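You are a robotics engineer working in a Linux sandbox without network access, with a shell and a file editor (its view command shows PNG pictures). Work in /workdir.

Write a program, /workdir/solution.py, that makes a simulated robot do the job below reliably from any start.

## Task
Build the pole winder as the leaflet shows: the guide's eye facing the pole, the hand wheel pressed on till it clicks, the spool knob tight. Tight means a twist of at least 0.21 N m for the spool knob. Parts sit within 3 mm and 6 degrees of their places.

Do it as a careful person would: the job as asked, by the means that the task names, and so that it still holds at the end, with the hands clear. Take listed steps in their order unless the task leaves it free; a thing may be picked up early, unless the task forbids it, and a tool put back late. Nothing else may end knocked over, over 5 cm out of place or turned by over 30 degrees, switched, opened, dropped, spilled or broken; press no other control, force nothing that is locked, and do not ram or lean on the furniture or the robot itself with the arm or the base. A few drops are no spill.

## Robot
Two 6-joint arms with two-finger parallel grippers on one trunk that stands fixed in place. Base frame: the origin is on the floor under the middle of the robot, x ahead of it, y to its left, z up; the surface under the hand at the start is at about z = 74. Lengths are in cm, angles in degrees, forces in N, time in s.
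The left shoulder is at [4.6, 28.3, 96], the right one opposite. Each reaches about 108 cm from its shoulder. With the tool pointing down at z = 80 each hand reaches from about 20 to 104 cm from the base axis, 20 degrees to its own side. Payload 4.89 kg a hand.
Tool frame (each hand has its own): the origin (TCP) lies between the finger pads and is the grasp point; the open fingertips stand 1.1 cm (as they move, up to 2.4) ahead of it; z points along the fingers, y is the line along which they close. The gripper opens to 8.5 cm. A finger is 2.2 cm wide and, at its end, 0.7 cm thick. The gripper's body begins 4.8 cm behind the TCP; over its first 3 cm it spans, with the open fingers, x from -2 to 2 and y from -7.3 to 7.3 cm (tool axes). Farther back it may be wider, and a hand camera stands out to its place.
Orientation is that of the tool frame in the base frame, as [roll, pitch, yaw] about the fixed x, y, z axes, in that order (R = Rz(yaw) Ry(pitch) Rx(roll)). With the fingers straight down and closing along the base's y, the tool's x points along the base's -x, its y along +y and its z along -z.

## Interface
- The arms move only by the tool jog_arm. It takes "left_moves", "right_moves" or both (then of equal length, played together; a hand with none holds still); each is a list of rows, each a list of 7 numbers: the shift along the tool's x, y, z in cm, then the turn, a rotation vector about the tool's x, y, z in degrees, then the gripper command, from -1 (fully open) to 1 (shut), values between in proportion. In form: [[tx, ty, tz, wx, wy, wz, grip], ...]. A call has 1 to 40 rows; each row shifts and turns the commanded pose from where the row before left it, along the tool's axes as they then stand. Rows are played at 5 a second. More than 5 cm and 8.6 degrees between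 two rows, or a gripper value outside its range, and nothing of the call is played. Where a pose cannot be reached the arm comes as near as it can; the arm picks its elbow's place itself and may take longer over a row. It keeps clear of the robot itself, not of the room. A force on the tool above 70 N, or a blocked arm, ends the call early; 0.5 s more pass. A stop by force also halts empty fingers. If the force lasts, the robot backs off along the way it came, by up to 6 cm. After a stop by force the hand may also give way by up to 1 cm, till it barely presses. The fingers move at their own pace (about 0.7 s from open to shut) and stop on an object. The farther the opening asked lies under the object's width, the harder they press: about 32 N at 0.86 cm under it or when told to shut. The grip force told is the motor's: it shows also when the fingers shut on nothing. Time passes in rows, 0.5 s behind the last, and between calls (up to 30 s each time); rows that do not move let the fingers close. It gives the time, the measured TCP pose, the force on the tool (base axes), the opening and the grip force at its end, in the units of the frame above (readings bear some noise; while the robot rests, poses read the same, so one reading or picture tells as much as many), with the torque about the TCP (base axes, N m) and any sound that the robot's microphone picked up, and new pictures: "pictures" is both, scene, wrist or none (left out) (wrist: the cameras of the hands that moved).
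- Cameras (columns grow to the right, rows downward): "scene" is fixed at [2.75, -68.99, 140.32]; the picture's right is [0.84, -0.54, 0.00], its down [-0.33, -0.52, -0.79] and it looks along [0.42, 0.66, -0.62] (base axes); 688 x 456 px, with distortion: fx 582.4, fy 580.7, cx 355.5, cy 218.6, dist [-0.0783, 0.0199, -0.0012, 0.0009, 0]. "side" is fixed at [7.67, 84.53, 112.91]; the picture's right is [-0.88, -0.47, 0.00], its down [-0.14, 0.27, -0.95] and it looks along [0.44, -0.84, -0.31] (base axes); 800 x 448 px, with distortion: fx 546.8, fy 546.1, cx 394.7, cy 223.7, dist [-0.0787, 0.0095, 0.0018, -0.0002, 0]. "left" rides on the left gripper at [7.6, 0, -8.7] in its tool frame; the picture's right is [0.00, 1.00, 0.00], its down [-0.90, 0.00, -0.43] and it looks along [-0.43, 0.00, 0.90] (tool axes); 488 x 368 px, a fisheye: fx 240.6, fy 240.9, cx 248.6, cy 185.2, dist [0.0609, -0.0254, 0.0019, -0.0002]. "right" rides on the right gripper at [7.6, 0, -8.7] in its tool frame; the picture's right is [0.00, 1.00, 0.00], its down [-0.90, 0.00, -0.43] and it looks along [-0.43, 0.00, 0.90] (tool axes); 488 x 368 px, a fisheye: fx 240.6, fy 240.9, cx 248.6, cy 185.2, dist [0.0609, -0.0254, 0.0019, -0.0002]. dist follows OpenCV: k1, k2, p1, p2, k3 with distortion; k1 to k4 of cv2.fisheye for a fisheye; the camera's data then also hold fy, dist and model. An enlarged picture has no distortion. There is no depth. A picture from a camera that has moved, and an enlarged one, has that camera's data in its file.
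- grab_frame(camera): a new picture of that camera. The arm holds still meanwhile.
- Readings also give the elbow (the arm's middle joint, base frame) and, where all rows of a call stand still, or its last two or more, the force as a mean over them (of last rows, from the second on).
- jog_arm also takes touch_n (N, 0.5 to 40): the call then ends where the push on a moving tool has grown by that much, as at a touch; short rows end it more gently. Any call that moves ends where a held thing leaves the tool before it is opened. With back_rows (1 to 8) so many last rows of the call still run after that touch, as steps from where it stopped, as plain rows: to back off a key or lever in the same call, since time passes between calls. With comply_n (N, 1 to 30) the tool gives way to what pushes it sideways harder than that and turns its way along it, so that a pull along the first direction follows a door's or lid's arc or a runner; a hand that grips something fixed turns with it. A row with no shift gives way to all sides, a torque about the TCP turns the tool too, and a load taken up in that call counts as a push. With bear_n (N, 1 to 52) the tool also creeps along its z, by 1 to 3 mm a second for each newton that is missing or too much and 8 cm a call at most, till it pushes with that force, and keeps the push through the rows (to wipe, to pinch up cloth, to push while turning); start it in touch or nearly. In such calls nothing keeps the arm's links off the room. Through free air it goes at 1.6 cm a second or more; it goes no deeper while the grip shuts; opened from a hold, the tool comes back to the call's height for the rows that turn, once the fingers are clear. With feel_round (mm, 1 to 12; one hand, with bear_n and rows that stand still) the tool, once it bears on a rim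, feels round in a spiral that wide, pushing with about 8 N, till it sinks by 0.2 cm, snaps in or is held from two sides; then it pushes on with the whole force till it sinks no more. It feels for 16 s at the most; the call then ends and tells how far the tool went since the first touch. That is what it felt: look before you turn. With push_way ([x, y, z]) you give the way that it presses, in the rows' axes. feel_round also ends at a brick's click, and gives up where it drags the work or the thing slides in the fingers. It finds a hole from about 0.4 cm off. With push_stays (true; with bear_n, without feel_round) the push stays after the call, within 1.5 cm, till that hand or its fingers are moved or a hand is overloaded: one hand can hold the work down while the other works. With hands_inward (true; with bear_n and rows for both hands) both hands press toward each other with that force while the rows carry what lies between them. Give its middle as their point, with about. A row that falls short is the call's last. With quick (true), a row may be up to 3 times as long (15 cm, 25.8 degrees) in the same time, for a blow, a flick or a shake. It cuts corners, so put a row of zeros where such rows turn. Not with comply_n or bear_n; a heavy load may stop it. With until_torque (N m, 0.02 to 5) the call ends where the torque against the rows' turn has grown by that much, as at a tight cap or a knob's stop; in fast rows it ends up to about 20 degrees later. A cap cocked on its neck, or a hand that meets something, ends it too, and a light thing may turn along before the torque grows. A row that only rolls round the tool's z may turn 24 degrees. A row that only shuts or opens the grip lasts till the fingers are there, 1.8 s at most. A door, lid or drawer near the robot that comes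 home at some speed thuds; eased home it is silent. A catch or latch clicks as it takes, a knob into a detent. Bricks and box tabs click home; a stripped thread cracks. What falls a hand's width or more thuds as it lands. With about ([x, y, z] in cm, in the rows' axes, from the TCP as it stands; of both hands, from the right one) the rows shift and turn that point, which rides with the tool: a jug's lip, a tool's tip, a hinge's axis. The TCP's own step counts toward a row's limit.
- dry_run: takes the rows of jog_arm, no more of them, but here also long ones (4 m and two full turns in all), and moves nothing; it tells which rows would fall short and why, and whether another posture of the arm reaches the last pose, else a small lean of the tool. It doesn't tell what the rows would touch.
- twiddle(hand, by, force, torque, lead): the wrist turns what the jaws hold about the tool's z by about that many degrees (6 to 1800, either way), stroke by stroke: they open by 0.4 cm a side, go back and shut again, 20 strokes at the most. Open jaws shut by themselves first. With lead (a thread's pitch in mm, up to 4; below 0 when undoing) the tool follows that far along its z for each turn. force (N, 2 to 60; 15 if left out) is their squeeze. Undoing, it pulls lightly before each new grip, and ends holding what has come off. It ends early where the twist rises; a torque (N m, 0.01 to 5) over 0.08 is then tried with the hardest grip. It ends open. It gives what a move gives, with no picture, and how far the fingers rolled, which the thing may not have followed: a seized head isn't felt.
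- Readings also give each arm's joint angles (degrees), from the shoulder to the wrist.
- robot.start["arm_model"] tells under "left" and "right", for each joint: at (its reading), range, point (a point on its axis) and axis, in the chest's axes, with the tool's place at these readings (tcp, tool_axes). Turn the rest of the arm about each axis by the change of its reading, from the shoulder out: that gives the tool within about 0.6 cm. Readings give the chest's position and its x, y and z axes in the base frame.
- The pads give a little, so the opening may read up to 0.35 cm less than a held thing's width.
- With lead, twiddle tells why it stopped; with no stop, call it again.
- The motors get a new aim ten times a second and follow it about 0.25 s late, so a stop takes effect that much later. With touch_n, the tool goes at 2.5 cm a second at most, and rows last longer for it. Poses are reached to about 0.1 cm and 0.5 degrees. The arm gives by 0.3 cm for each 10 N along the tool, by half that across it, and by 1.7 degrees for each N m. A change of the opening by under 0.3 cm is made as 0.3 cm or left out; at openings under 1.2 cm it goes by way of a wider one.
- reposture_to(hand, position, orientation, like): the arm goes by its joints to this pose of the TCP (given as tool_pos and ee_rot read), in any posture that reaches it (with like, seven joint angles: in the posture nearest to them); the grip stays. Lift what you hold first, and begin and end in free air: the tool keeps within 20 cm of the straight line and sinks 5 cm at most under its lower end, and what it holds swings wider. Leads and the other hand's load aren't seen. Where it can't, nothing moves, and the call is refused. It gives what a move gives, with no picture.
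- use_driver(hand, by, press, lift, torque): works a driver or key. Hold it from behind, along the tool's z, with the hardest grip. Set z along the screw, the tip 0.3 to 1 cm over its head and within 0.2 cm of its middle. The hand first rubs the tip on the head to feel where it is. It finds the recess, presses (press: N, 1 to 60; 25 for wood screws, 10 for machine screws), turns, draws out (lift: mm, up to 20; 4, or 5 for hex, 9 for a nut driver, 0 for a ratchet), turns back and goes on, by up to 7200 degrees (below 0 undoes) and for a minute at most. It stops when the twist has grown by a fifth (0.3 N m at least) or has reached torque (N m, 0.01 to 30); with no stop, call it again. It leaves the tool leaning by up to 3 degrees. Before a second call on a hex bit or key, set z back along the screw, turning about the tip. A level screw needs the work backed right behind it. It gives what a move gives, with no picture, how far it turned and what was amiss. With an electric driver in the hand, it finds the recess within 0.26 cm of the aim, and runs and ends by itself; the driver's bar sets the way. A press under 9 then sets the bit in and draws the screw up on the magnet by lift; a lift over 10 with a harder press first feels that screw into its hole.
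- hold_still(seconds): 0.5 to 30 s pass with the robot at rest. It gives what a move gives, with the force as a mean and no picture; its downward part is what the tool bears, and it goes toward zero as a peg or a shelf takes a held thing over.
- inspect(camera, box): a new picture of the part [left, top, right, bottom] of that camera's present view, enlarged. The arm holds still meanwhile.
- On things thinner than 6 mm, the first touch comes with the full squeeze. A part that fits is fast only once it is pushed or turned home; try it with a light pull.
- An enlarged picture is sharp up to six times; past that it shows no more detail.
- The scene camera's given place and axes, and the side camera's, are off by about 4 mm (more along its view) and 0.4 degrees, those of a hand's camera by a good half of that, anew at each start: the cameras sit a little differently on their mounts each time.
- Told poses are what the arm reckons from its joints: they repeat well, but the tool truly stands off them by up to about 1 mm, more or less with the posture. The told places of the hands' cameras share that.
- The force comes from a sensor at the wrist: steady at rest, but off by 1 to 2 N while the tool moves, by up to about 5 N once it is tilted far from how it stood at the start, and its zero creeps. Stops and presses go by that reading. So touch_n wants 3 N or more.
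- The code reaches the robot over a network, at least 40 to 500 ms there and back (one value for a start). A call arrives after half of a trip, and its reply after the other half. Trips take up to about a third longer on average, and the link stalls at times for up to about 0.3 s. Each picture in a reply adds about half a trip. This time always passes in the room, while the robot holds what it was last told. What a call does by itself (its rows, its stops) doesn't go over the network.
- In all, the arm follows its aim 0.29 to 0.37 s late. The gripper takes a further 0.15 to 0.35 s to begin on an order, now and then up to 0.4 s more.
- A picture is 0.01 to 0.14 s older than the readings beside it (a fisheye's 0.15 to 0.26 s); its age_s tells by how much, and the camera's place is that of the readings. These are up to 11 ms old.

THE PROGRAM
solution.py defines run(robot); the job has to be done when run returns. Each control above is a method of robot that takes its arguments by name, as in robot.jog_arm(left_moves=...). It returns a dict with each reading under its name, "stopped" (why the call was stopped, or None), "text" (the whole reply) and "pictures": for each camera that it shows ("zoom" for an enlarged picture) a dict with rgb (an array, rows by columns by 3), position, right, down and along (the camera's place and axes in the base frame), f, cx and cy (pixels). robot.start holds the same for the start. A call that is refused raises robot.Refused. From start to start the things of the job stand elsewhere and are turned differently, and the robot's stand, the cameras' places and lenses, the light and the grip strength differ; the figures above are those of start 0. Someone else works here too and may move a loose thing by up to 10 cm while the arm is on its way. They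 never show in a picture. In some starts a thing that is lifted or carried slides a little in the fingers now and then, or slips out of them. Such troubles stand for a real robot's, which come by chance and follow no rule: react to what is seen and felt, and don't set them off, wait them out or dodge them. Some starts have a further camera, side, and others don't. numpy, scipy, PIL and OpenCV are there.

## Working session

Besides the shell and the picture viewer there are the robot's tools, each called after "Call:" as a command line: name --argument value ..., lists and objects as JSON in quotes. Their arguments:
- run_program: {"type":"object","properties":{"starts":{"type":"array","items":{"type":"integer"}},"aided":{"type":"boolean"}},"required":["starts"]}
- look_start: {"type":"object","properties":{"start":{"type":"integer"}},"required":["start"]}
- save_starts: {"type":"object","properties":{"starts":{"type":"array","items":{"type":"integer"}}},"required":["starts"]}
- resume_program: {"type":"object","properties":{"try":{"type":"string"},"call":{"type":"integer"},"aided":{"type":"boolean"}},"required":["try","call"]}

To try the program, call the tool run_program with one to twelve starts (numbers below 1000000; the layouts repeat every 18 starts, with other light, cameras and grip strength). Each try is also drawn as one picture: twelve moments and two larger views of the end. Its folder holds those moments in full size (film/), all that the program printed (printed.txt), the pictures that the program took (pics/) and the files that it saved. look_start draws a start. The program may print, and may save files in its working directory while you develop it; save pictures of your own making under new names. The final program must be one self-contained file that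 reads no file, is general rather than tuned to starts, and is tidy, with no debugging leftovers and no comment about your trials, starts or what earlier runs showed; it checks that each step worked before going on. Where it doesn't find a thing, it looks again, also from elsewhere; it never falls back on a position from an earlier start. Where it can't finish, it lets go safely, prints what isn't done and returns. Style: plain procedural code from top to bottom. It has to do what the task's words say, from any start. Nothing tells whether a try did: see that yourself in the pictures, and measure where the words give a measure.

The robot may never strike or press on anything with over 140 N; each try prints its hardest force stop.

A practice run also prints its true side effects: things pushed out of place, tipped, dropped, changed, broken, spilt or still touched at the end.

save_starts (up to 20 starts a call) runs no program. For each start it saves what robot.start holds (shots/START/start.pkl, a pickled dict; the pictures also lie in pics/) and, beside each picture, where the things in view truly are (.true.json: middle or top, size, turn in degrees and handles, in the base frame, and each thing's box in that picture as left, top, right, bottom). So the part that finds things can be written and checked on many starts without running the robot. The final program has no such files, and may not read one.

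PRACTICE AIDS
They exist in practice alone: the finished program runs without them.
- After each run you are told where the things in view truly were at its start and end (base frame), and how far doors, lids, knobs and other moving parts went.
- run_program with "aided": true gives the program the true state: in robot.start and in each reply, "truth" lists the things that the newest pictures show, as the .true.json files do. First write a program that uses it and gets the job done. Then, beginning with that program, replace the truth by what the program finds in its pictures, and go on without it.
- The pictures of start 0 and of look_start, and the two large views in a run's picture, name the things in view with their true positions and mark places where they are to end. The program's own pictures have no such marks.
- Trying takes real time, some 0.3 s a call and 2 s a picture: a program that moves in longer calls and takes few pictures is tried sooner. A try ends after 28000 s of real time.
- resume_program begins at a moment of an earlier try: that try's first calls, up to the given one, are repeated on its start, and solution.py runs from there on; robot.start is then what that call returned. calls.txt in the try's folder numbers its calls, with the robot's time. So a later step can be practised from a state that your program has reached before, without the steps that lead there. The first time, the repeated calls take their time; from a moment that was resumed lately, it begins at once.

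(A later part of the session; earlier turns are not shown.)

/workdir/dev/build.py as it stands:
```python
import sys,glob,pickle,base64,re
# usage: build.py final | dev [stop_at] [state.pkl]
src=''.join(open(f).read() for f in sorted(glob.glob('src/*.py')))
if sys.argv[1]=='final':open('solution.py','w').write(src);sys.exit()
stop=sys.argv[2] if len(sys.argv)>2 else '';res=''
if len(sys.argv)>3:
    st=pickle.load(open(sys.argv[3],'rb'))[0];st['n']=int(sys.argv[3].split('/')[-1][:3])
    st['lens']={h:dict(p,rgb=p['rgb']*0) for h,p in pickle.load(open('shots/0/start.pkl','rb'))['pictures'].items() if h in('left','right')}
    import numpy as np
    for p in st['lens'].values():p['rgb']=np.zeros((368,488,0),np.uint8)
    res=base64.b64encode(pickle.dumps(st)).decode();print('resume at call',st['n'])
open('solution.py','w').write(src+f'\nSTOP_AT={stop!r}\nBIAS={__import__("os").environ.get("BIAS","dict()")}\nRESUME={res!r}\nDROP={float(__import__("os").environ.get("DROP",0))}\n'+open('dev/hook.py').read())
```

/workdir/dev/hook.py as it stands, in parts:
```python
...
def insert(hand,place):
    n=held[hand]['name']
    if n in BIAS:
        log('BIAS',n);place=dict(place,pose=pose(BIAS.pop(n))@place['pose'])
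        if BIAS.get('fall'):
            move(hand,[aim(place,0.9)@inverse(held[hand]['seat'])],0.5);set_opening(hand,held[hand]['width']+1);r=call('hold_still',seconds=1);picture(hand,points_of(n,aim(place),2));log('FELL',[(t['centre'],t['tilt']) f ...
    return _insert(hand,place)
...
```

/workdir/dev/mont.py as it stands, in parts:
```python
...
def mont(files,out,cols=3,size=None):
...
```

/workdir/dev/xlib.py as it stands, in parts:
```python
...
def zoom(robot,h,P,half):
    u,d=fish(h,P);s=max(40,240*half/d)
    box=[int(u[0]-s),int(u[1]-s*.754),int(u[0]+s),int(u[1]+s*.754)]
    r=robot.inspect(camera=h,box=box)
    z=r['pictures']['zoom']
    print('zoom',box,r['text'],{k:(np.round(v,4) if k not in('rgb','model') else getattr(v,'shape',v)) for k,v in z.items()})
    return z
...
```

```bash
cd /workdir && python dev/build.py final && python dev/lint.py; cp solution.py keep/final_c.py; rm -rf keep/src_ctx7; cp -r src keep/src_ctx7; md5sum solution.py; awk 'length>120' solution.py | wc -l
```

```text
unused top ['run']
dup []
long [] 1936
[]
e875bdf4e68b5fccbe7df833aee9fb76  solution.py
0
```

Call:
run_program --starts '[206,207,208,209,210,211,212,213,214,215]'

```text
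start 206: the program ran to its end; ended at 1573 s after 459 calls; force stops 0; side effects: none; picture: runs/044_start206/film.png
truly, at the start (base frame, cm): winder base middle [42.5, 12.4, 79.8], turned -89.0 degrees; drip pan middle [56.5, 9.2, 75.9], turned -89.0 degrees; upright middle [54.6, -6.6, 80.3], turned 174.0 degrees; bearing middle [45.3, -8.7, 76.0], turned 94.0 degrees; keeper middle [37.6, -10.4, 75.6], turned -78.0 degrees; upright middle [53.5, -26.9, 80.3], turned 15.0 degrees; bearing middle [44.3, -28.9, 76.0], turned 32.0 degrees; keeper middle [44.9, -22.2, 75.6], turned 127.0 degrees; wrapped pole middle [55.3, 38.9, 77.9], turned 1.0 degrees; felt brake pad middle [30.7, 8.2, 75.4], turned -13.0 degrees; twine spool middle [40.0, 49.8, 77.6], turned 21.0 degrees; twine guide middle [43.1, 34.9, 79.3], turned -89.0 degrees; hand wheel middle [35.7, -26.8, 76.3], turned 88.0 degrees; spool knob middle [30.5, 50.7, 75.7], turned 99.0 degrees; winder board middle [45.0, 12.5, 74.4], turned -89.0 degrees; winder leaflet middle [78.9, 9.2, 87.3], turned -84.0 degrees
truly, at the end (base frame, cm): winder base middle [42.4, 12.4, 79.8], turned -89.0 degrees; drip pan middle [46.0, 12.5, 78.5], turned -89.0 degrees; upright middle [45.9, 24.0, 81.1], turned -89.0 degrees; bearing middle [45.9, 24.1, 84.4], turned 91.0 degrees; keeper middle [45.9, 24.0, 86.2], turned 91.0 degrees; upright middle [46.3, 1.0, 81.1], turned -89.0 degrees; bearing middle [46.3, 1.0, 84.4], turned 91.0 degrees; keeper middle [46.3, 1.0, 86.2], turned 91.0 degrees; wrapped pole middle [46.1, 11.9, 84.8], turned 1.0 degrees; felt brake pad middle [37.7, 17.9, 78.0], turned -15.0 degrees; twine spool middle [37.7, 17.8, 81.2], turned -144.0 degrees;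 twine guide middle [38.0, 6.8, 80.1], turned -89.0 degrees; hand wheel middle [46.4, -2.4, 84.8], turned -179.0 degrees; spool knob middle [37.7, 17.8, 84.8], turned 67.0 degrees; pole rest middle [55.0, 39.7, 75.7], turned -89.0 degrees
The pole winder is built.

start 207: the program ran to its end; ended at 1454 s after 410 calls; force stops 0; side effects: none; picture: runs/044_start207/film.png
truly, at the start (base frame, cm): winder base middle [42.5, 1.0, 79.8], turned -90.0 degrees; drip pan middle [56.5, -2.5, 75.9], turned -90.0 degrees; upright middle [54.1, -16.3, 80.3], turned -156.0 degrees; bearing middle [51.9, -22.7, 76.0], turned -106.0 degrees; keeper middle [36.5, -20.0, 75.6], turned -90.0 degrees; upright middle [47.4, -33.5, 80.3], turned -147.0 degrees; bearing middle [35.5, -24.7, 76.0], turned 172.0 degrees; keeper middle [40.7, -28.2, 75.6], turned 5.0 degrees; wrapped pole middle [55.8, 27.3, 77.9], turned 0.0 degrees; felt brake pad middle [29.6, 18.0, 75.3], turned 166.0 degrees; twine spool middle [35.7, 34.3, 77.6], turned -173.0 degrees; twine guide middle [43.5, 23.5, 79.3], turned -90.0 degrees; hand wheel middle [39.7, -36.1, 76.3], turned -5.0 degrees; spool knob middle [29.1, 37.1, 75.2], turned -20.0 degrees; pole rest middle [55.5, 28.0, 75.7], turned -90.0 degrees; winder leaflet middle [77.8, -4.2, 87.3], turned -94.0 degrees
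truly, at the end (base frame, cm): winder base middle [42.5, 1.0, 79.8], turned -90.0 degrees; drip pan middle [46.0, 1.1, 78.5], turned -90.0 degrees; upright middle [46.1, -10.5, 81.1], turned 90.0 degrees; bearing middle [46.1, -10.4, 84.4], turned -90.0 degrees; keeper middle [46.1, 12.6, 86.2], turned 90.0 degrees; upright middle [46.1, 12.5, 81.1], turned 90.0 degrees; bearing middle [46.0, 12.6, 84.4], turned 90.0 degrees; keeper middle [46.1, -10.5, 86.2], turned -90.0 degrees; wrapped pole middle [46.0, 0.4, 84.8], turned 0.0 degrees; felt brake pad middle [37.8, 6.5, 78.0], turned 60.0 degrees; twine spool middle [37.8, 6.5, 81.2], turned 66.0 degrees; twine guide middle [37.9, -4.5, 80.1], turned -90.0 degrees; hand wheel middle [46.0, -13.9, 84.8], turned 0.0 degrees; spool knob middle [37.9, 6.5, 84.8], turned 39.0 degrees; pole rest middle [55.5, 28.0, 75.7], turned -90.0 degrees
The pole winder is built.

start 208: the program ran to its end; ended at 1366 s after 400 calls; force stops 0; side effects: none; picture: runs/044_start208/film.png
truly, at the start (base frame, cm): winder base middle [52.8, -2.8, 79.8], turned -92.0 degrees; drip pan middle [66.7, -6.7, 75.9], turned -92.0 degrees; upright middle [65.5, -20.5, 80.3], turned 73.0 degrees; bearing middle [58.9, -22.6, 76.0], turned -73.0 degrees; keeper middle [46.8, -26.1, 75.6], turned -110.0 degrees; upright middle [53.2, -43.1, 80.3], turned -167.0 degrees; bearing middle [55.7, -34.7, 76.0], turned 92.0 degrees; keeper middle [55.0, -29.5, 75.6], turned -116.0 degrees; wrapped pole middle [66.9, 23.1, 77.9], turned -2.0 degrees; felt brake pad middle [57.1, 36.4, 75.4], turned 26.0 degrees; twine spool middle [45.3, 37.9, 77.6], turned 74.0 degrees; twine guide middle [54.5, 19.7, 79.3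], turned -92.0 degrees; hand wheel middle [64.1, -30.8, 76.3], turned -110.0 degrees; spool knob middle [42.2, 26.9, 75.7], turned 16.0 degrees; pole rest middle [66.6, 23.8, 75.7], turned -92.0 degrees; winder board middle [55.3, -2.8, 74.4], turned -92.0 degrees
truly, at the end (base frame, cm): winder base middle [52.8, -2.7, 79.8], turned -92.0 degrees; drip pan middle [56.5, -2.8, 78.5], turned -92.0 degrees; upright middle [56.8, 8.7, 81.1], turned 88.0 degrees; bearing middle [56.9, 8.7, 84.4], turned 88.0 degrees; keeper middle [56.1, -14.3, 86.2], turned -92.0 degrees; upright middle [56.1, -14.3, 81.1], turned 88.0 degrees; bearing middle [56.1, -14.4, 84.4], turned 88.0 degrees; keeper middle [56.8, 8.7, 86.2], turned 88.0 degrees; wrapped pole middle [56.4, -3.5, 84.8], turned -2.0 degrees; felt brake pad middle [48.4, 3.0, 78.0], turned 81.0 degrees; twine spool middle [48.4, 2.9, 81.2], turned 118.0 degrees; twine guide middle [48.1, -8.0, 80.1], turned 88.0 degrees; hand wheel middle [55.9, -17.8, 84.8], turned 178.0 degrees; spool knob middle [48.4, 2.9, 84.8], turned 34.0 degrees
The pole winder is built.

start 209: the program ran to its end; ended at 1344 s after 399 calls; force stops 0; side effects: none; picture: runs/044_start209/film.png
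truly, at the start (base frame, cm): winder base middle [47.9, 17.1, 79.8], turned -91.0 degrees; drip pan middle [61.9, 13.5, 75.9], turned -91.0 degrees; upright middle [60.8, -3.9, 80.3], turned -4.0 degrees; bearing middle [41.3, -1.8, 76.0], turned 94.0 degrees; keeper middle [47.1, -5.4, 75.6], turned -12.0 degrees; upright middle [59.6, -21.8, 80.3], turned 81.0 degrees; bearing middle [55.4, -13.2, 76.0], turned 14.0 degrees; keeper middle [49.6, -14.1, 75.6], turned -38.0 degrees; wrapped pole middle [61.6, 43.2, 77.9], turned -1.0 degrees; felt brake pad middle [36.4, 42.5, 75.4], turned 135.0 degrees; twine spool middle [53.9, 54.6, 77.6], turned -105.0 degrees; twine guide middle [49.2, 39.6, 79.3], turned -91.0 degrees; hand wheel middle [42.6, -22.6, 76.3], turned -147.0 degrees; spool knob middle [42.4, 56.8, 75.7], turned -154.0 degrees; pole rest middle [61.3, 44.0, 75.7], turned -91.0 degrees; winder board middle [50.4, 17.1, 74.4], turned -91.0 degrees
truly, at the end (base frame, cm): winder base middle [47.9, 17.1, 79.8], turned -91.0 degrees; drip pan middle [51.4, 17.2, 78.5], turned -91.0 degrees; upright middle [51.6, 28.6, 81.1], turned -91.0 degrees; bearing middle [51.4, 5.6, 84.4], turned 89.0 degrees; keeper middle [51.4, 5.6, 86.2], turned -90.0 degrees; upright middle [51.4, 5.6, 81.1], turned 89.0 degrees; bearing middle [51.7, 28.6, 84.4], turned -91.0 degrees; keeper middle [51.6, 28.6, 86.2], turned -90.0 degrees; wrapped pole middle [51.6, 16.4, 84.8], turned -1.0 degrees; felt brake pad middle [43.4, 22.7, 78.0], turned 0.0 degrees; twine spool middle [43.4, 22.7, 81.2], turned -60.0 degrees; twine guide middle [43.2, 11.7, 80.1], turned -91.0 degrees; hand wheel middle [51.4, 2.1, 84.8], turned -1.0 degrees; spool knob middle [43.3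, 22.7, 84.8], turned -100.0 degrees; pole rest middle [61.3, 44.0, 75.7], turned -91.0 degrees
The pole winder is built.

start 210: the program ran to its end; ended at 2750 s after 652 calls; force stops 0; side effects: none; picture: runs/044_start210/film.png
truly, at the start (base frame, cm): winder base middle [49.3, 9.0, 79.8], turned -95.0 degrees; drip pan middle [66.5, 2.5, 75.9], turned -90.0 degrees; upright middle [67.1, -13.3, 80.3], turned 144.0 degrees; bearing middle [55.3, -11.8, 76.0], turned 76.0 degrees; keeper middle [45.9, -16.6, 75.6], turned 151.0 degrees; upright middle [67.7, -33.1, 80.3], turned -54.0 degrees; bearing middle [57.7, -32.2, 76.0], turned 11.0 degrees; keeper middle [56.4, -21.2, 75.6], turned -110.0 degrees; wrapped pole middle [65.8, 32.3, 77.9], turned 0.0 degrees; felt brake pad middle [44.0, 45.1, 75.4], turned -36.0 degrees; twine spool middle [42.0, 34.1, 77.6], turned -164.0 degrees; twine guide middle [53.5, 28.5, 79.3], turned -90.0 degrees; hand wheel middle [50.9, -35.0, 76.3], turned -113.0 degrees; spool knob middle [55.8, 45.2, 75.7], turned -158.0 degrees; winder board middle [55.0, 6.0, 74.4], turned -90.0 degrees; pole rest middle [65.5, 33.0, 75.7], turned -90.0 degrees
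truly, at the end (base frame, cm): winder base middle [49.3, 9.1, 79.8], turned -95.0 degrees; drip pan middle [52.8, 8.8, 78.5], turned -95.0 degrees; upright middle [53.9, 20.2, 81.1], turned 85.0 degrees; bearing middle [54.0, 20.3, 84.4], turned 85.0 degrees; keeper middle [53.9, 20.2, 86.2], turned 85.0 degrees; upright middle [51.8, -2.7, 81.1], turned -95.0 degrees; bearing middle [51.9, -2.6, 84.4], turned 85.0 degrees; keeper middle [51.8, -2.7, 86.2], turned -95.0 degrees; wrapped pole middle [52.9, 8.1, 84.8], turned -5.0 degrees; felt brake pad middle [45.2, 15.0, 78.0], turned 18.0 degrees; twine spool middle [45.1, 15.0, 81.2], turned -124.0 degrees; twine guide middle [44.2, 4.0, 80.1], turned -95.0 degrees; hand wheel middle [51.6, -6.1, 84.8], turned -5.0 degrees; spool knob middle [45.2, 15.0, 84.8], turned -140.0 degrees
The pole winder is built.

start 211: the program ran to its end; ended at 1405 s after 383 calls; force stops 0; side effects: none; picture: runs/044_start211/film.png
truly, at the start (base frame, cm): winder base middle [52.0, 1.7, 79.8], turned -89.0 degrees; drip pan middle [67.0, -8.1, 75.9], turned 105.0 degrees; upright middle [61.5, -22.1, 80.3], turned -8.0 degrees; bearing middle [56.7, -19.3, 76.0], turned -89.0 degrees; keeper middle [46.2, -19.4, 75.6], turned -89.0 degrees; upright middle [61.4, -32.1, 80.3], turned 137.0 degrees; bearing middle [61.6, -38.5, 76.0], turned -113.0 degrees; keeper middle [49.0, -29.1, 75.6], turned -127.0 degrees; wrapped pole middle [65.1, 28.1, 77.9], turned 1.0 degrees; felt brake pad middle [39.0, 18.9, 75.3], turned -137.0 degrees; twine spool middle [55.1, 31.2, 77.6], turned 116.0 degrees; twine guide middle [52.8, 24.2, 79.3], turned -89.0 degrees; hand wheel middle [45.0, -37.7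, 76.3], turned 164.0 degrees; spool knob middle [44.0, 39.7, 75.7], turned -14.0 degrees; winder board middle [54.5, 1.7, 74.4], turned -89.0 degrees; pole rest middle [64.7, 28.8, 75.7], turned -89.0 degrees
truly, at the end (base frame, cm): winder base middle [52.0, 1.7, 79.8], turned -89.0 degrees; drip pan middle [55.6, 1.8, 78.5], turned -90.0 degrees; upright middle [55.5, 13.2, 81.1], turned -89.0 degrees; bearing middle [55.5, 13.3, 84.4], turned -89.0 degrees; keeper middle [55.5, 13.3, 86.2], turned 90.0 degrees; upright middle [55.7, -9.8, 81.1], turned 91.0 degrees; bearing middle [55.8, -9.8, 84.4], turned -89.0 degrees; keeper middle [55.7, -9.8, 86.2], turned -89.0 degrees; wrapped pole middle [55.7, 1.1, 84.8], turned 0.0 degrees; felt brake pad middle [47.3, 7.2, 78.0], turned 94.0 degrees; twine spool middle [47.3, 7.2, 81.2], turned 162.0 degrees; twine guide middle [47.4, -3.8, 80.1], turned 91.0 degrees; hand wheel middle [55.8, -13.2, 84.8], turned -180.0 degrees; spool knob middle [47.3, 7.2, 84.8], turned 35.0 degrees
The pole winder is built.

start 212: the program ran to its end; ended at 1344 s after 383 calls; force stops 0; side effects: none; picture: runs/044_start212/film.png
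truly, at the start (base frame, cm): winder base middle [52.5, 11.0, 79.8], turned -90.0 degrees; drip pan middle [66.5, 7.5, 75.9], turned -90.0 degrees; upright middle [61.9, -10.8, 80.3], turned 60.0 degrees; bearing middle [53.3, -8.4, 76.0], turned 6.0 degrees; keeper middle [46.9, -12.7, 75.6], turned 56.0 degrees; upright middle [54.2, -25.1, 80.3], turned -149.0 degrees; bearing middle [60.4, -19.7, 76.0], turned -146.0 degrees; keeper middle [66.9, -23.8, 75.6], turned -27.0 degrees; wrapped pole middle [65.8, 37.3, 77.9], turned 0.0 degrees; felt brake pad middle [39.4, 18.2, 75.2], turned 120.0 degrees; twine spool middle [56.1, 42.7, 77.6], turned -94.0 degrees; twine guide middle [53.5, 33.5, 79.3], turned -90.0 degrees; hand wheel middle [47.1, -22.6, 76.3], turned 77.0 degrees; spool knob middle [53.7, 51.3, 75.7], turned -113.0 degrees; winder board middle [55.0, 11.0, 74.4], turned -90.0 degrees; pole rest middle [65.5, 38.0, 75.7], turned -90.0 degrees
truly, at the end (base frame, cm): winder base middle [52.5, 11.1, 79.8], turned -90.0 degrees; drip pan middle [56.1, 11.1, 78.5], turned -90.0 degrees; upright middle [56.1, -0.4, 81.1], turned 90.0 degrees; bearing middle [56.2, -0.4, 84.4], turned -90.0 degrees; keeper middle [56.2, 22.6, 86.2], turned -90.0 degrees; upright middle [56.2, 22.6, 81.1], turned 90.0 degrees; bearing middle [56.2, 22.6, 84.4], turned -90.0 degrees; keeper middle [56.1, -0.4, 86.2], turned -90.0 degrees; wrapped pole middle [56.2, 10.4, 84.8], turned 0.0 degrees; felt brake pad middle [48.0, 16.6, 78.0], turned 0.0 degrees; twine spool middle [47.9, 16.5, 81.2], turned -49.0 degrees; twine guide middle [47.9, 5.5, 80.1], turned -90.0 degrees; hand wheel middle [56.2, -3.9, 84.8], turned -180.0 degrees; spool knob middle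 [47.9, 16.6, 84.8], turned -65.0 degrees; pole rest middle [65.5, 38.0, 75.7], turned -90.0 degrees
The pole winder is built.

start 213: the program ran to its end; ended at 1276 s after 375 calls; force stops 0; side effects: none; picture: runs/044_start213/film.png
truly, at the start (base frame, cm): winder base middle [43.5, 10.6, 79.8], turned -67.0 degrees; drip pan middle [61.5, 7.5, 75.9], turned -90.0 degrees; upright middle [60.5, -12.0, 80.3], turned 0.0 degrees; bearing middle [55.6, -12.5, 76.0], turned 91.0 degrees; keeper middle [44.0, -11.6, 75.6], turned -177.0 degrees; upright middle [58.2, -29.5, 80.3], turned 128.0 degrees; bearing middle [49.5, -14.5, 76.0], turned -117.0 degrees; keeper middle [40.9, -23.4, 75.6], turned -114.0 degrees; wrapped pole middle [60.8, 37.3, 77.9], turned 0.0 degrees; felt brake pad middle [49.8, 48.0, 75.4], turned 107.0 degrees; twine spool middle [39.2, 50.0, 77.6], turned 153.0 degrees; twine guide middle [48.5, 33.5, 79.3], turned -90.0 degrees; hand wheel middle [49.4, -29.3, 76.3], turned -106.0 degrees; spool knob middle [42.9, 41.6, 75.7], turned -36.0 degrees; pole rest middle [60.5, 38.0, 75.7], turned -90.0 degrees; winder leaflet middle [82.5, 17.1, 87.3], turned -78.0 degrees
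truly, at the end (base frame, cm): winder base middle [43.5, 10.6, 79.8], turned -67.0 degrees; drip pan middle [46.8, 12.0, 78.5], turned -67.0 degrees; upright middle [42.3, 22.6, 81.1], turned -67.0 degrees; bearing middle [42.2, 22.7, 84.4], turned 114.0 degrees; keeper middle [42.3, 22.7, 86.2], turned 114.0 degrees; upright middle [51.4, 1.5, 81.1], turned 113.0 degrees; bearing middle [51.4, 1.6, 84.4], turned 113.0 degrees; keeper middle [51.4, 1.5, 86.2], turned -66.0 degrees; wrapped pole middle [47.1, 11.5, 84.8], turned 24.0 degrees; felt brake pad middle [37.1, 13.9, 78.0], turned 8.0 degrees; twine spool middle [37.1, 13.8, 81.2], turned -5.0 degrees; twine guide middle [41.5, 3.8, 80.1], turned -67.0 degrees; hand wheel middle [52.8, -1.6, 84.8], turned 24.0 degrees; spool knob middle [37.1, 13.9, 84.8], turned 8.0 degrees; pole rest middle [60.5, 38.0, 75.7], turned -90.0 degrees
The pole winder is built.

start 214: the program ran to its end; ended at 1491 s after 454 calls; force stops 0; side effects: none; picture: runs/044_start214/film.png
truly, at the start (base frame, cm): winder base middle [38.2, 15.0, 79.8], turned 88.0 degrees; drip pan middle [51.4, 6.3, 75.9], turned -92.0 degrees; upright middle [38.1, -12.0, 80.3], turned -160.0 degrees; bearing middle [44.5, -9.0, 76.0], turned -24.0 degrees; keeper middle [30.9, -10.6, 75.6], turned -92.0 degrees; upright middle [49.2, -30.5, 80.3], turned -2.0 degrees; bearing middle [51.5, -15.9, 76.0], turned 73.0 degrees; keeper middle [35.6, -21.3, 75.6], turned 25.0 degrees; wrapped pole middle [51.6, 36.0, 77.9], turned -2.0 degrees; felt brake pad middle [25.1, 19.6, 75.3], turned -78.0 degrees; twine spool middle [37.5, 50.0, 77.6], turned 164.0 degrees; twine guide middle [39.2, 32.6, 79.3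], turned -92.0 degrees; hand wheel middle [32.1, -30.6, 76.3], turned -93.0 degrees; spool knob middle [24.7, 36.8, 75.2], turned 19.0 degrees; winder leaflet middle [71.2, 21.1, 87.3], turned -98.0 degrees; pole rest middle [51.3, 36.8, 75.7], turned -92.0 degrees
truly, at the end (base frame, cm): winder base middle [38.2, 14.9, 79.8], turned 88.0 degrees; drip pan middle [34.7, 15.0, 78.5], turned -91.0 degrees; upright middle [34.3, 3.5, 81.1], turned -92.0 degrees; bearing middle [35.1, 26.5, 84.4], turned -92.0 degrees; keeper middle [35.0, 26.5, 86.2], turned -92.0 degrees; upright middle [35.1, 26.5, 81.1], turned 88.0 degrees; bearing middle [34.3, 3.5, 84.4], turned 88.0 degrees; keeper middle [34.3, 3.6, 86.2], turned 88.0 degrees; wrapped pole middle [34.7, 15.7, 84.8], turned 178.0 degrees; felt brake pad middle [42.6, 9.3, 78.0], turned 9.0 degrees; twine spool middle [42.6, 9.2, 81.2], turned -168.0 degrees; twine guide middle [43.1, 20.2, 80.1], turned -92.0 degrees; hand wheel middle [35.1, 30.0, 84.8], turned 179.0 degrees; spool knob middle [42.7, 9.3, 84.8], turned 14.0 degrees; pole rest middle [51.4, 36.8, 75.7], turned -92.0 degrees
The pole winder is built.

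start 215: the program ran to its end; ended at 1642 s after 497 calls; force stops 0; side effects: none; picture: runs/044_start215/film.png
truly, at the start (base frame, cm): winder base middle [41.2, -1.2, 79.8], turned 77.0 degrees; drip pan middle [62.1, 0.9, 75.9], turned -106.0 degrees; upright middle [62.4, -16.5, 80.3], turned 142.0 degrees; bearing middle [57.7, -22.9, 76.0], turned 8.0 degrees; keeper middle [41.5, -20.0, 75.6], turned -90.0 degrees; upright middle [56.0, -32.8, 80.3], turned 26.0 degrees; bearing middle [51.6, -40.5, 76.0], turned 63.0 degrees; keeper middle [59.3, -40.8, 75.6], turned 44.0 degrees; wrapped pole middle [60.8, 27.3, 77.9], turned 0.0 degrees; felt brake pad middle [47.7, 41.7, 75.4], turned 1.0 degrees; twine spool middle [53.2, 30.0, 77.6], turned 19.0 degrees; twine guide middle [48.5, 23.5, 79.3], turned -90.0 degrees; hand wheel middle [43.6, -38.6, 76.3], turned 162.0 degrees; spool knob middle [40.9, 36.4, 75.7], turned 8.0 degrees; winder board middle [50.0, 1.0, 74.4], turned -90.0 degrees; pole rest middle [60.5, 28.0, 75.7], turned -90.0 degrees
truly, at the end (base frame, cm): winder base middle [41.2, -1.2, 79.8], turned 77.0 degrees; drip pan middle [37.6, -0.4, 78.5], turned -103.0 degrees; upright middle [35.0, -11.6, 81.1], turned 77.0 degrees; bearing middle [40.4, 10.7, 84.4], turned -103.0 degrees; keeper middle [35.1, -11.6, 86.2], turned -103.0 degrees; upright middle [40.3, 10.8, 81.1], turned -103.0 degrees; bearing middle [35.1, -11.7, 84.4], turned 77.0 degrees; keeper middle [40.4, 10.8, 86.2], turned -103.0 degrees; wrapped pole middle [37.8, 0.2, 84.8], turned 167.0 degrees; felt brake pad middle [44.4, -7.7, 78.0], turned -88.0 degrees; twine spool middle [44.4, -7.6, 81.2], turned -62.0 degrees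; twine guide middle [46.9, 3.0, 80.1], turned -103.0 degrees; hand wheel middle [41.2, 14.1, 84.8], turned -13.0 degrees; spool knob middle [44.4, -7.7, 84.8], turned 146.0 degrees; pole rest middle [60.5, 28.0, 75.7], turned -90.0 degrees
The pole winder is built.
```

View /workdir/runs/044_start210/film.png

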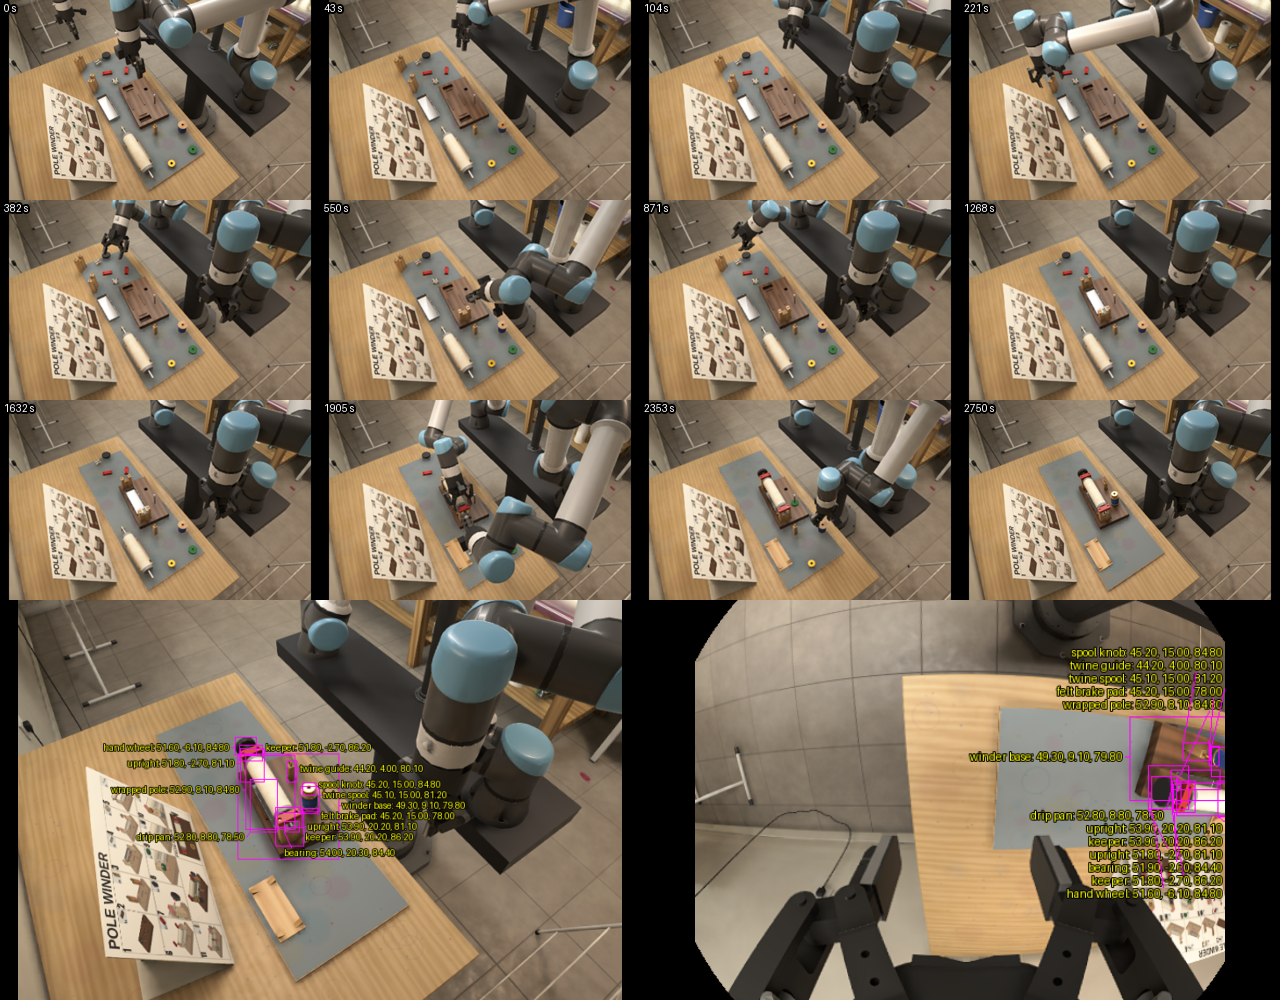

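```bash
cd /workdir; md5sum solution.py keep/final_c.py; python - <<'EOF'
import re,glob
for d in sorted(glob.glob('runs/044_*')):
    L=[l.split() for l in open(d+'/calls.txt') if re.match(r'\d+ ',l)]
    t=[float(l[1]) for l in L];k=[l[3] for l in L]
    big=[(int(L[i][0]),round(t[i]-t[i-1])) for i in range(1,len(L)) if t[i]-t[i-1]>20 and k[i]!='twiddle']
    print(d[-3:],len(L),'inspect',k.count('inspect'),'twiddle',k.count('twiddle'),'hold',k.count('hold_still'),'long pauses',big)
EOF
ls runs/044_start210/pics | wc -l; cat dev/mont.py
```

```text
e875bdf4e68b5fccbe7df833aee9fb76  solution.py
e875bdf4e68b5fccbe7df833aee9fb76  keep/final_c.py
206 459 inspect 158 twiddle 3 hold 1 long pauses [(48, 33), (391, 33)]
207 410 inspect 142 twiddle 3 hold 1 long pauses [(38, 21), (48, 33), (326, 34)]
208 400 inspect 136 twiddle 3 hold 1 long pauses [(37, 21), (47, 33), (162, 33)]
209 399 inspect 137 twiddle 3 hold 1 long pauses [(48, 34)]
210 652 inspect 243 twiddle 3 hold 1 long pauses [(48, 34), (57, 31), (88, 23), (116, 32), (158, 34), (162, 34), (166, 33), (170, 34), (174, 34), (184, 29), (202, 33), (302, 34), (310, 24), (314, 33), (319, 34), (326, 35), (331, 34), (341, 34), (346, 34), (351, 34), (355, 34), (360, 35), (371, 31), (476, 25), (502, 23)]
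211 383 inspect 132 twiddle 3 hold 1 long pauses [(38, 21), (48, 33)]
212 383 inspect 130 twiddle 3 hold 1 long pauses [(48, 33)]
213 375 inspect 128 twiddle 3 hold 1 long pauses [(39, 20), (49, 33)]
214 454 inspect 161 twiddle 3 hold 1 long pauses [(51, 33), (287, 23), (390, 34)]
215 497 inspect 166 twiddle 3 hold 2 long pauses [(59, 33), (278, 34), (428, 33)]
494
import sys,cv2,glob,numpy as np
def mont(files,out,cols=3,size=None):
    I=[cv2.imread(f) for f in files]
    if size: I=[cv2.resize(i,(size,int(i.shape[0]*size/i.shape[1])),interpolation=cv2.INTER_AREA if size<i.shape[1] else cv2.INTER_CUBIC) for i in I]
    H=max(i.shape[0] for i in I);W=max(i.shape[1] for i in I)
    rows=(len(I)+cols-1)//cols
    M=np.zeros((rows*H,cols*W,3),np.uint8)
    for k,(i,f) in enumerate(zip(I,files)):
        i=i.copy();cv2.putText(i,f.split('/')[-1][:-4],(3,14),0,.45,(0,255,255),1)
        M[k//cols*H:k//cols*H+i.shape[0],k%cols*W:k%cols*W+i.shape[1]]=i
    cv2.imwrite(out,M)
if __name__=='__main__':
    mont(sys.argv[3:],'/tmp/m.png',int(sys.argv[1]),int(sys.argv[2]))
```

```bash
cd /workdir && ls runs/044_start210/pics/*.png | sed 's/.*\///; s/_zoom.png//' | tr '\n' ' ' | cut -c1-900; echo; python - <<'EOF'
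import glob,sys
sys.path.insert(0,'dev')
from mont import mont
f=sorted(glob.glob('runs/044_start210/pics/*zoom.png'))
n=lambda p:int(p.split('/')[-1][:3])
a=[p for p in f if 76<=n(p)<=235]
print(len(a));mont(a[:72],'/tmp/m1.png',9,190)
b=[p for p in f if 262<=n(p)<=400]
print(len(b));mont(b[:72],'/tmp/m2.png',9,190)
EOF
```

```text
000_left.png 000_right.png 000_scene.png 000_side.png 006 010 014 018 021 023 027 029 032 036 039 042 045 048 051 055 058 060 064 068 070 073 075 078 080 084 086 090 092 094 097 099 102 104 106 109 112 116 118 120 122 125 127 130 132 136 138 140 144 148 150 153 156 159 161 165 171 175 176 177 183 184 185 188 191 194 196 199 201 204 206 209 211 214 217 220 222 226 228 231 240 242 244 247 250 256 259 260 261 273 274 275 279 286 288 291 293 295 297 300 307 310 311 312 317 318 319 323 330 333 334 335 340 341 342 345 347 350 352 354 356 358 360 364 366 369 371 373 377 379 382 385 387 389 393 395 398 400 403 405 408 410 414 417 420 422 425 427 430 437 440 441 442 447 448 449 452 454 457 464 467 468 469 475 476 477 481 487 490 491 492 500 501 502 506 512 515 516 517 523 524 525 528 530 533 535 537 539 541 543 545 547 549 552 555 558 561 563 566 572 575 576 577 596 597 598 602 609 612 613 614 61

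57
49
```

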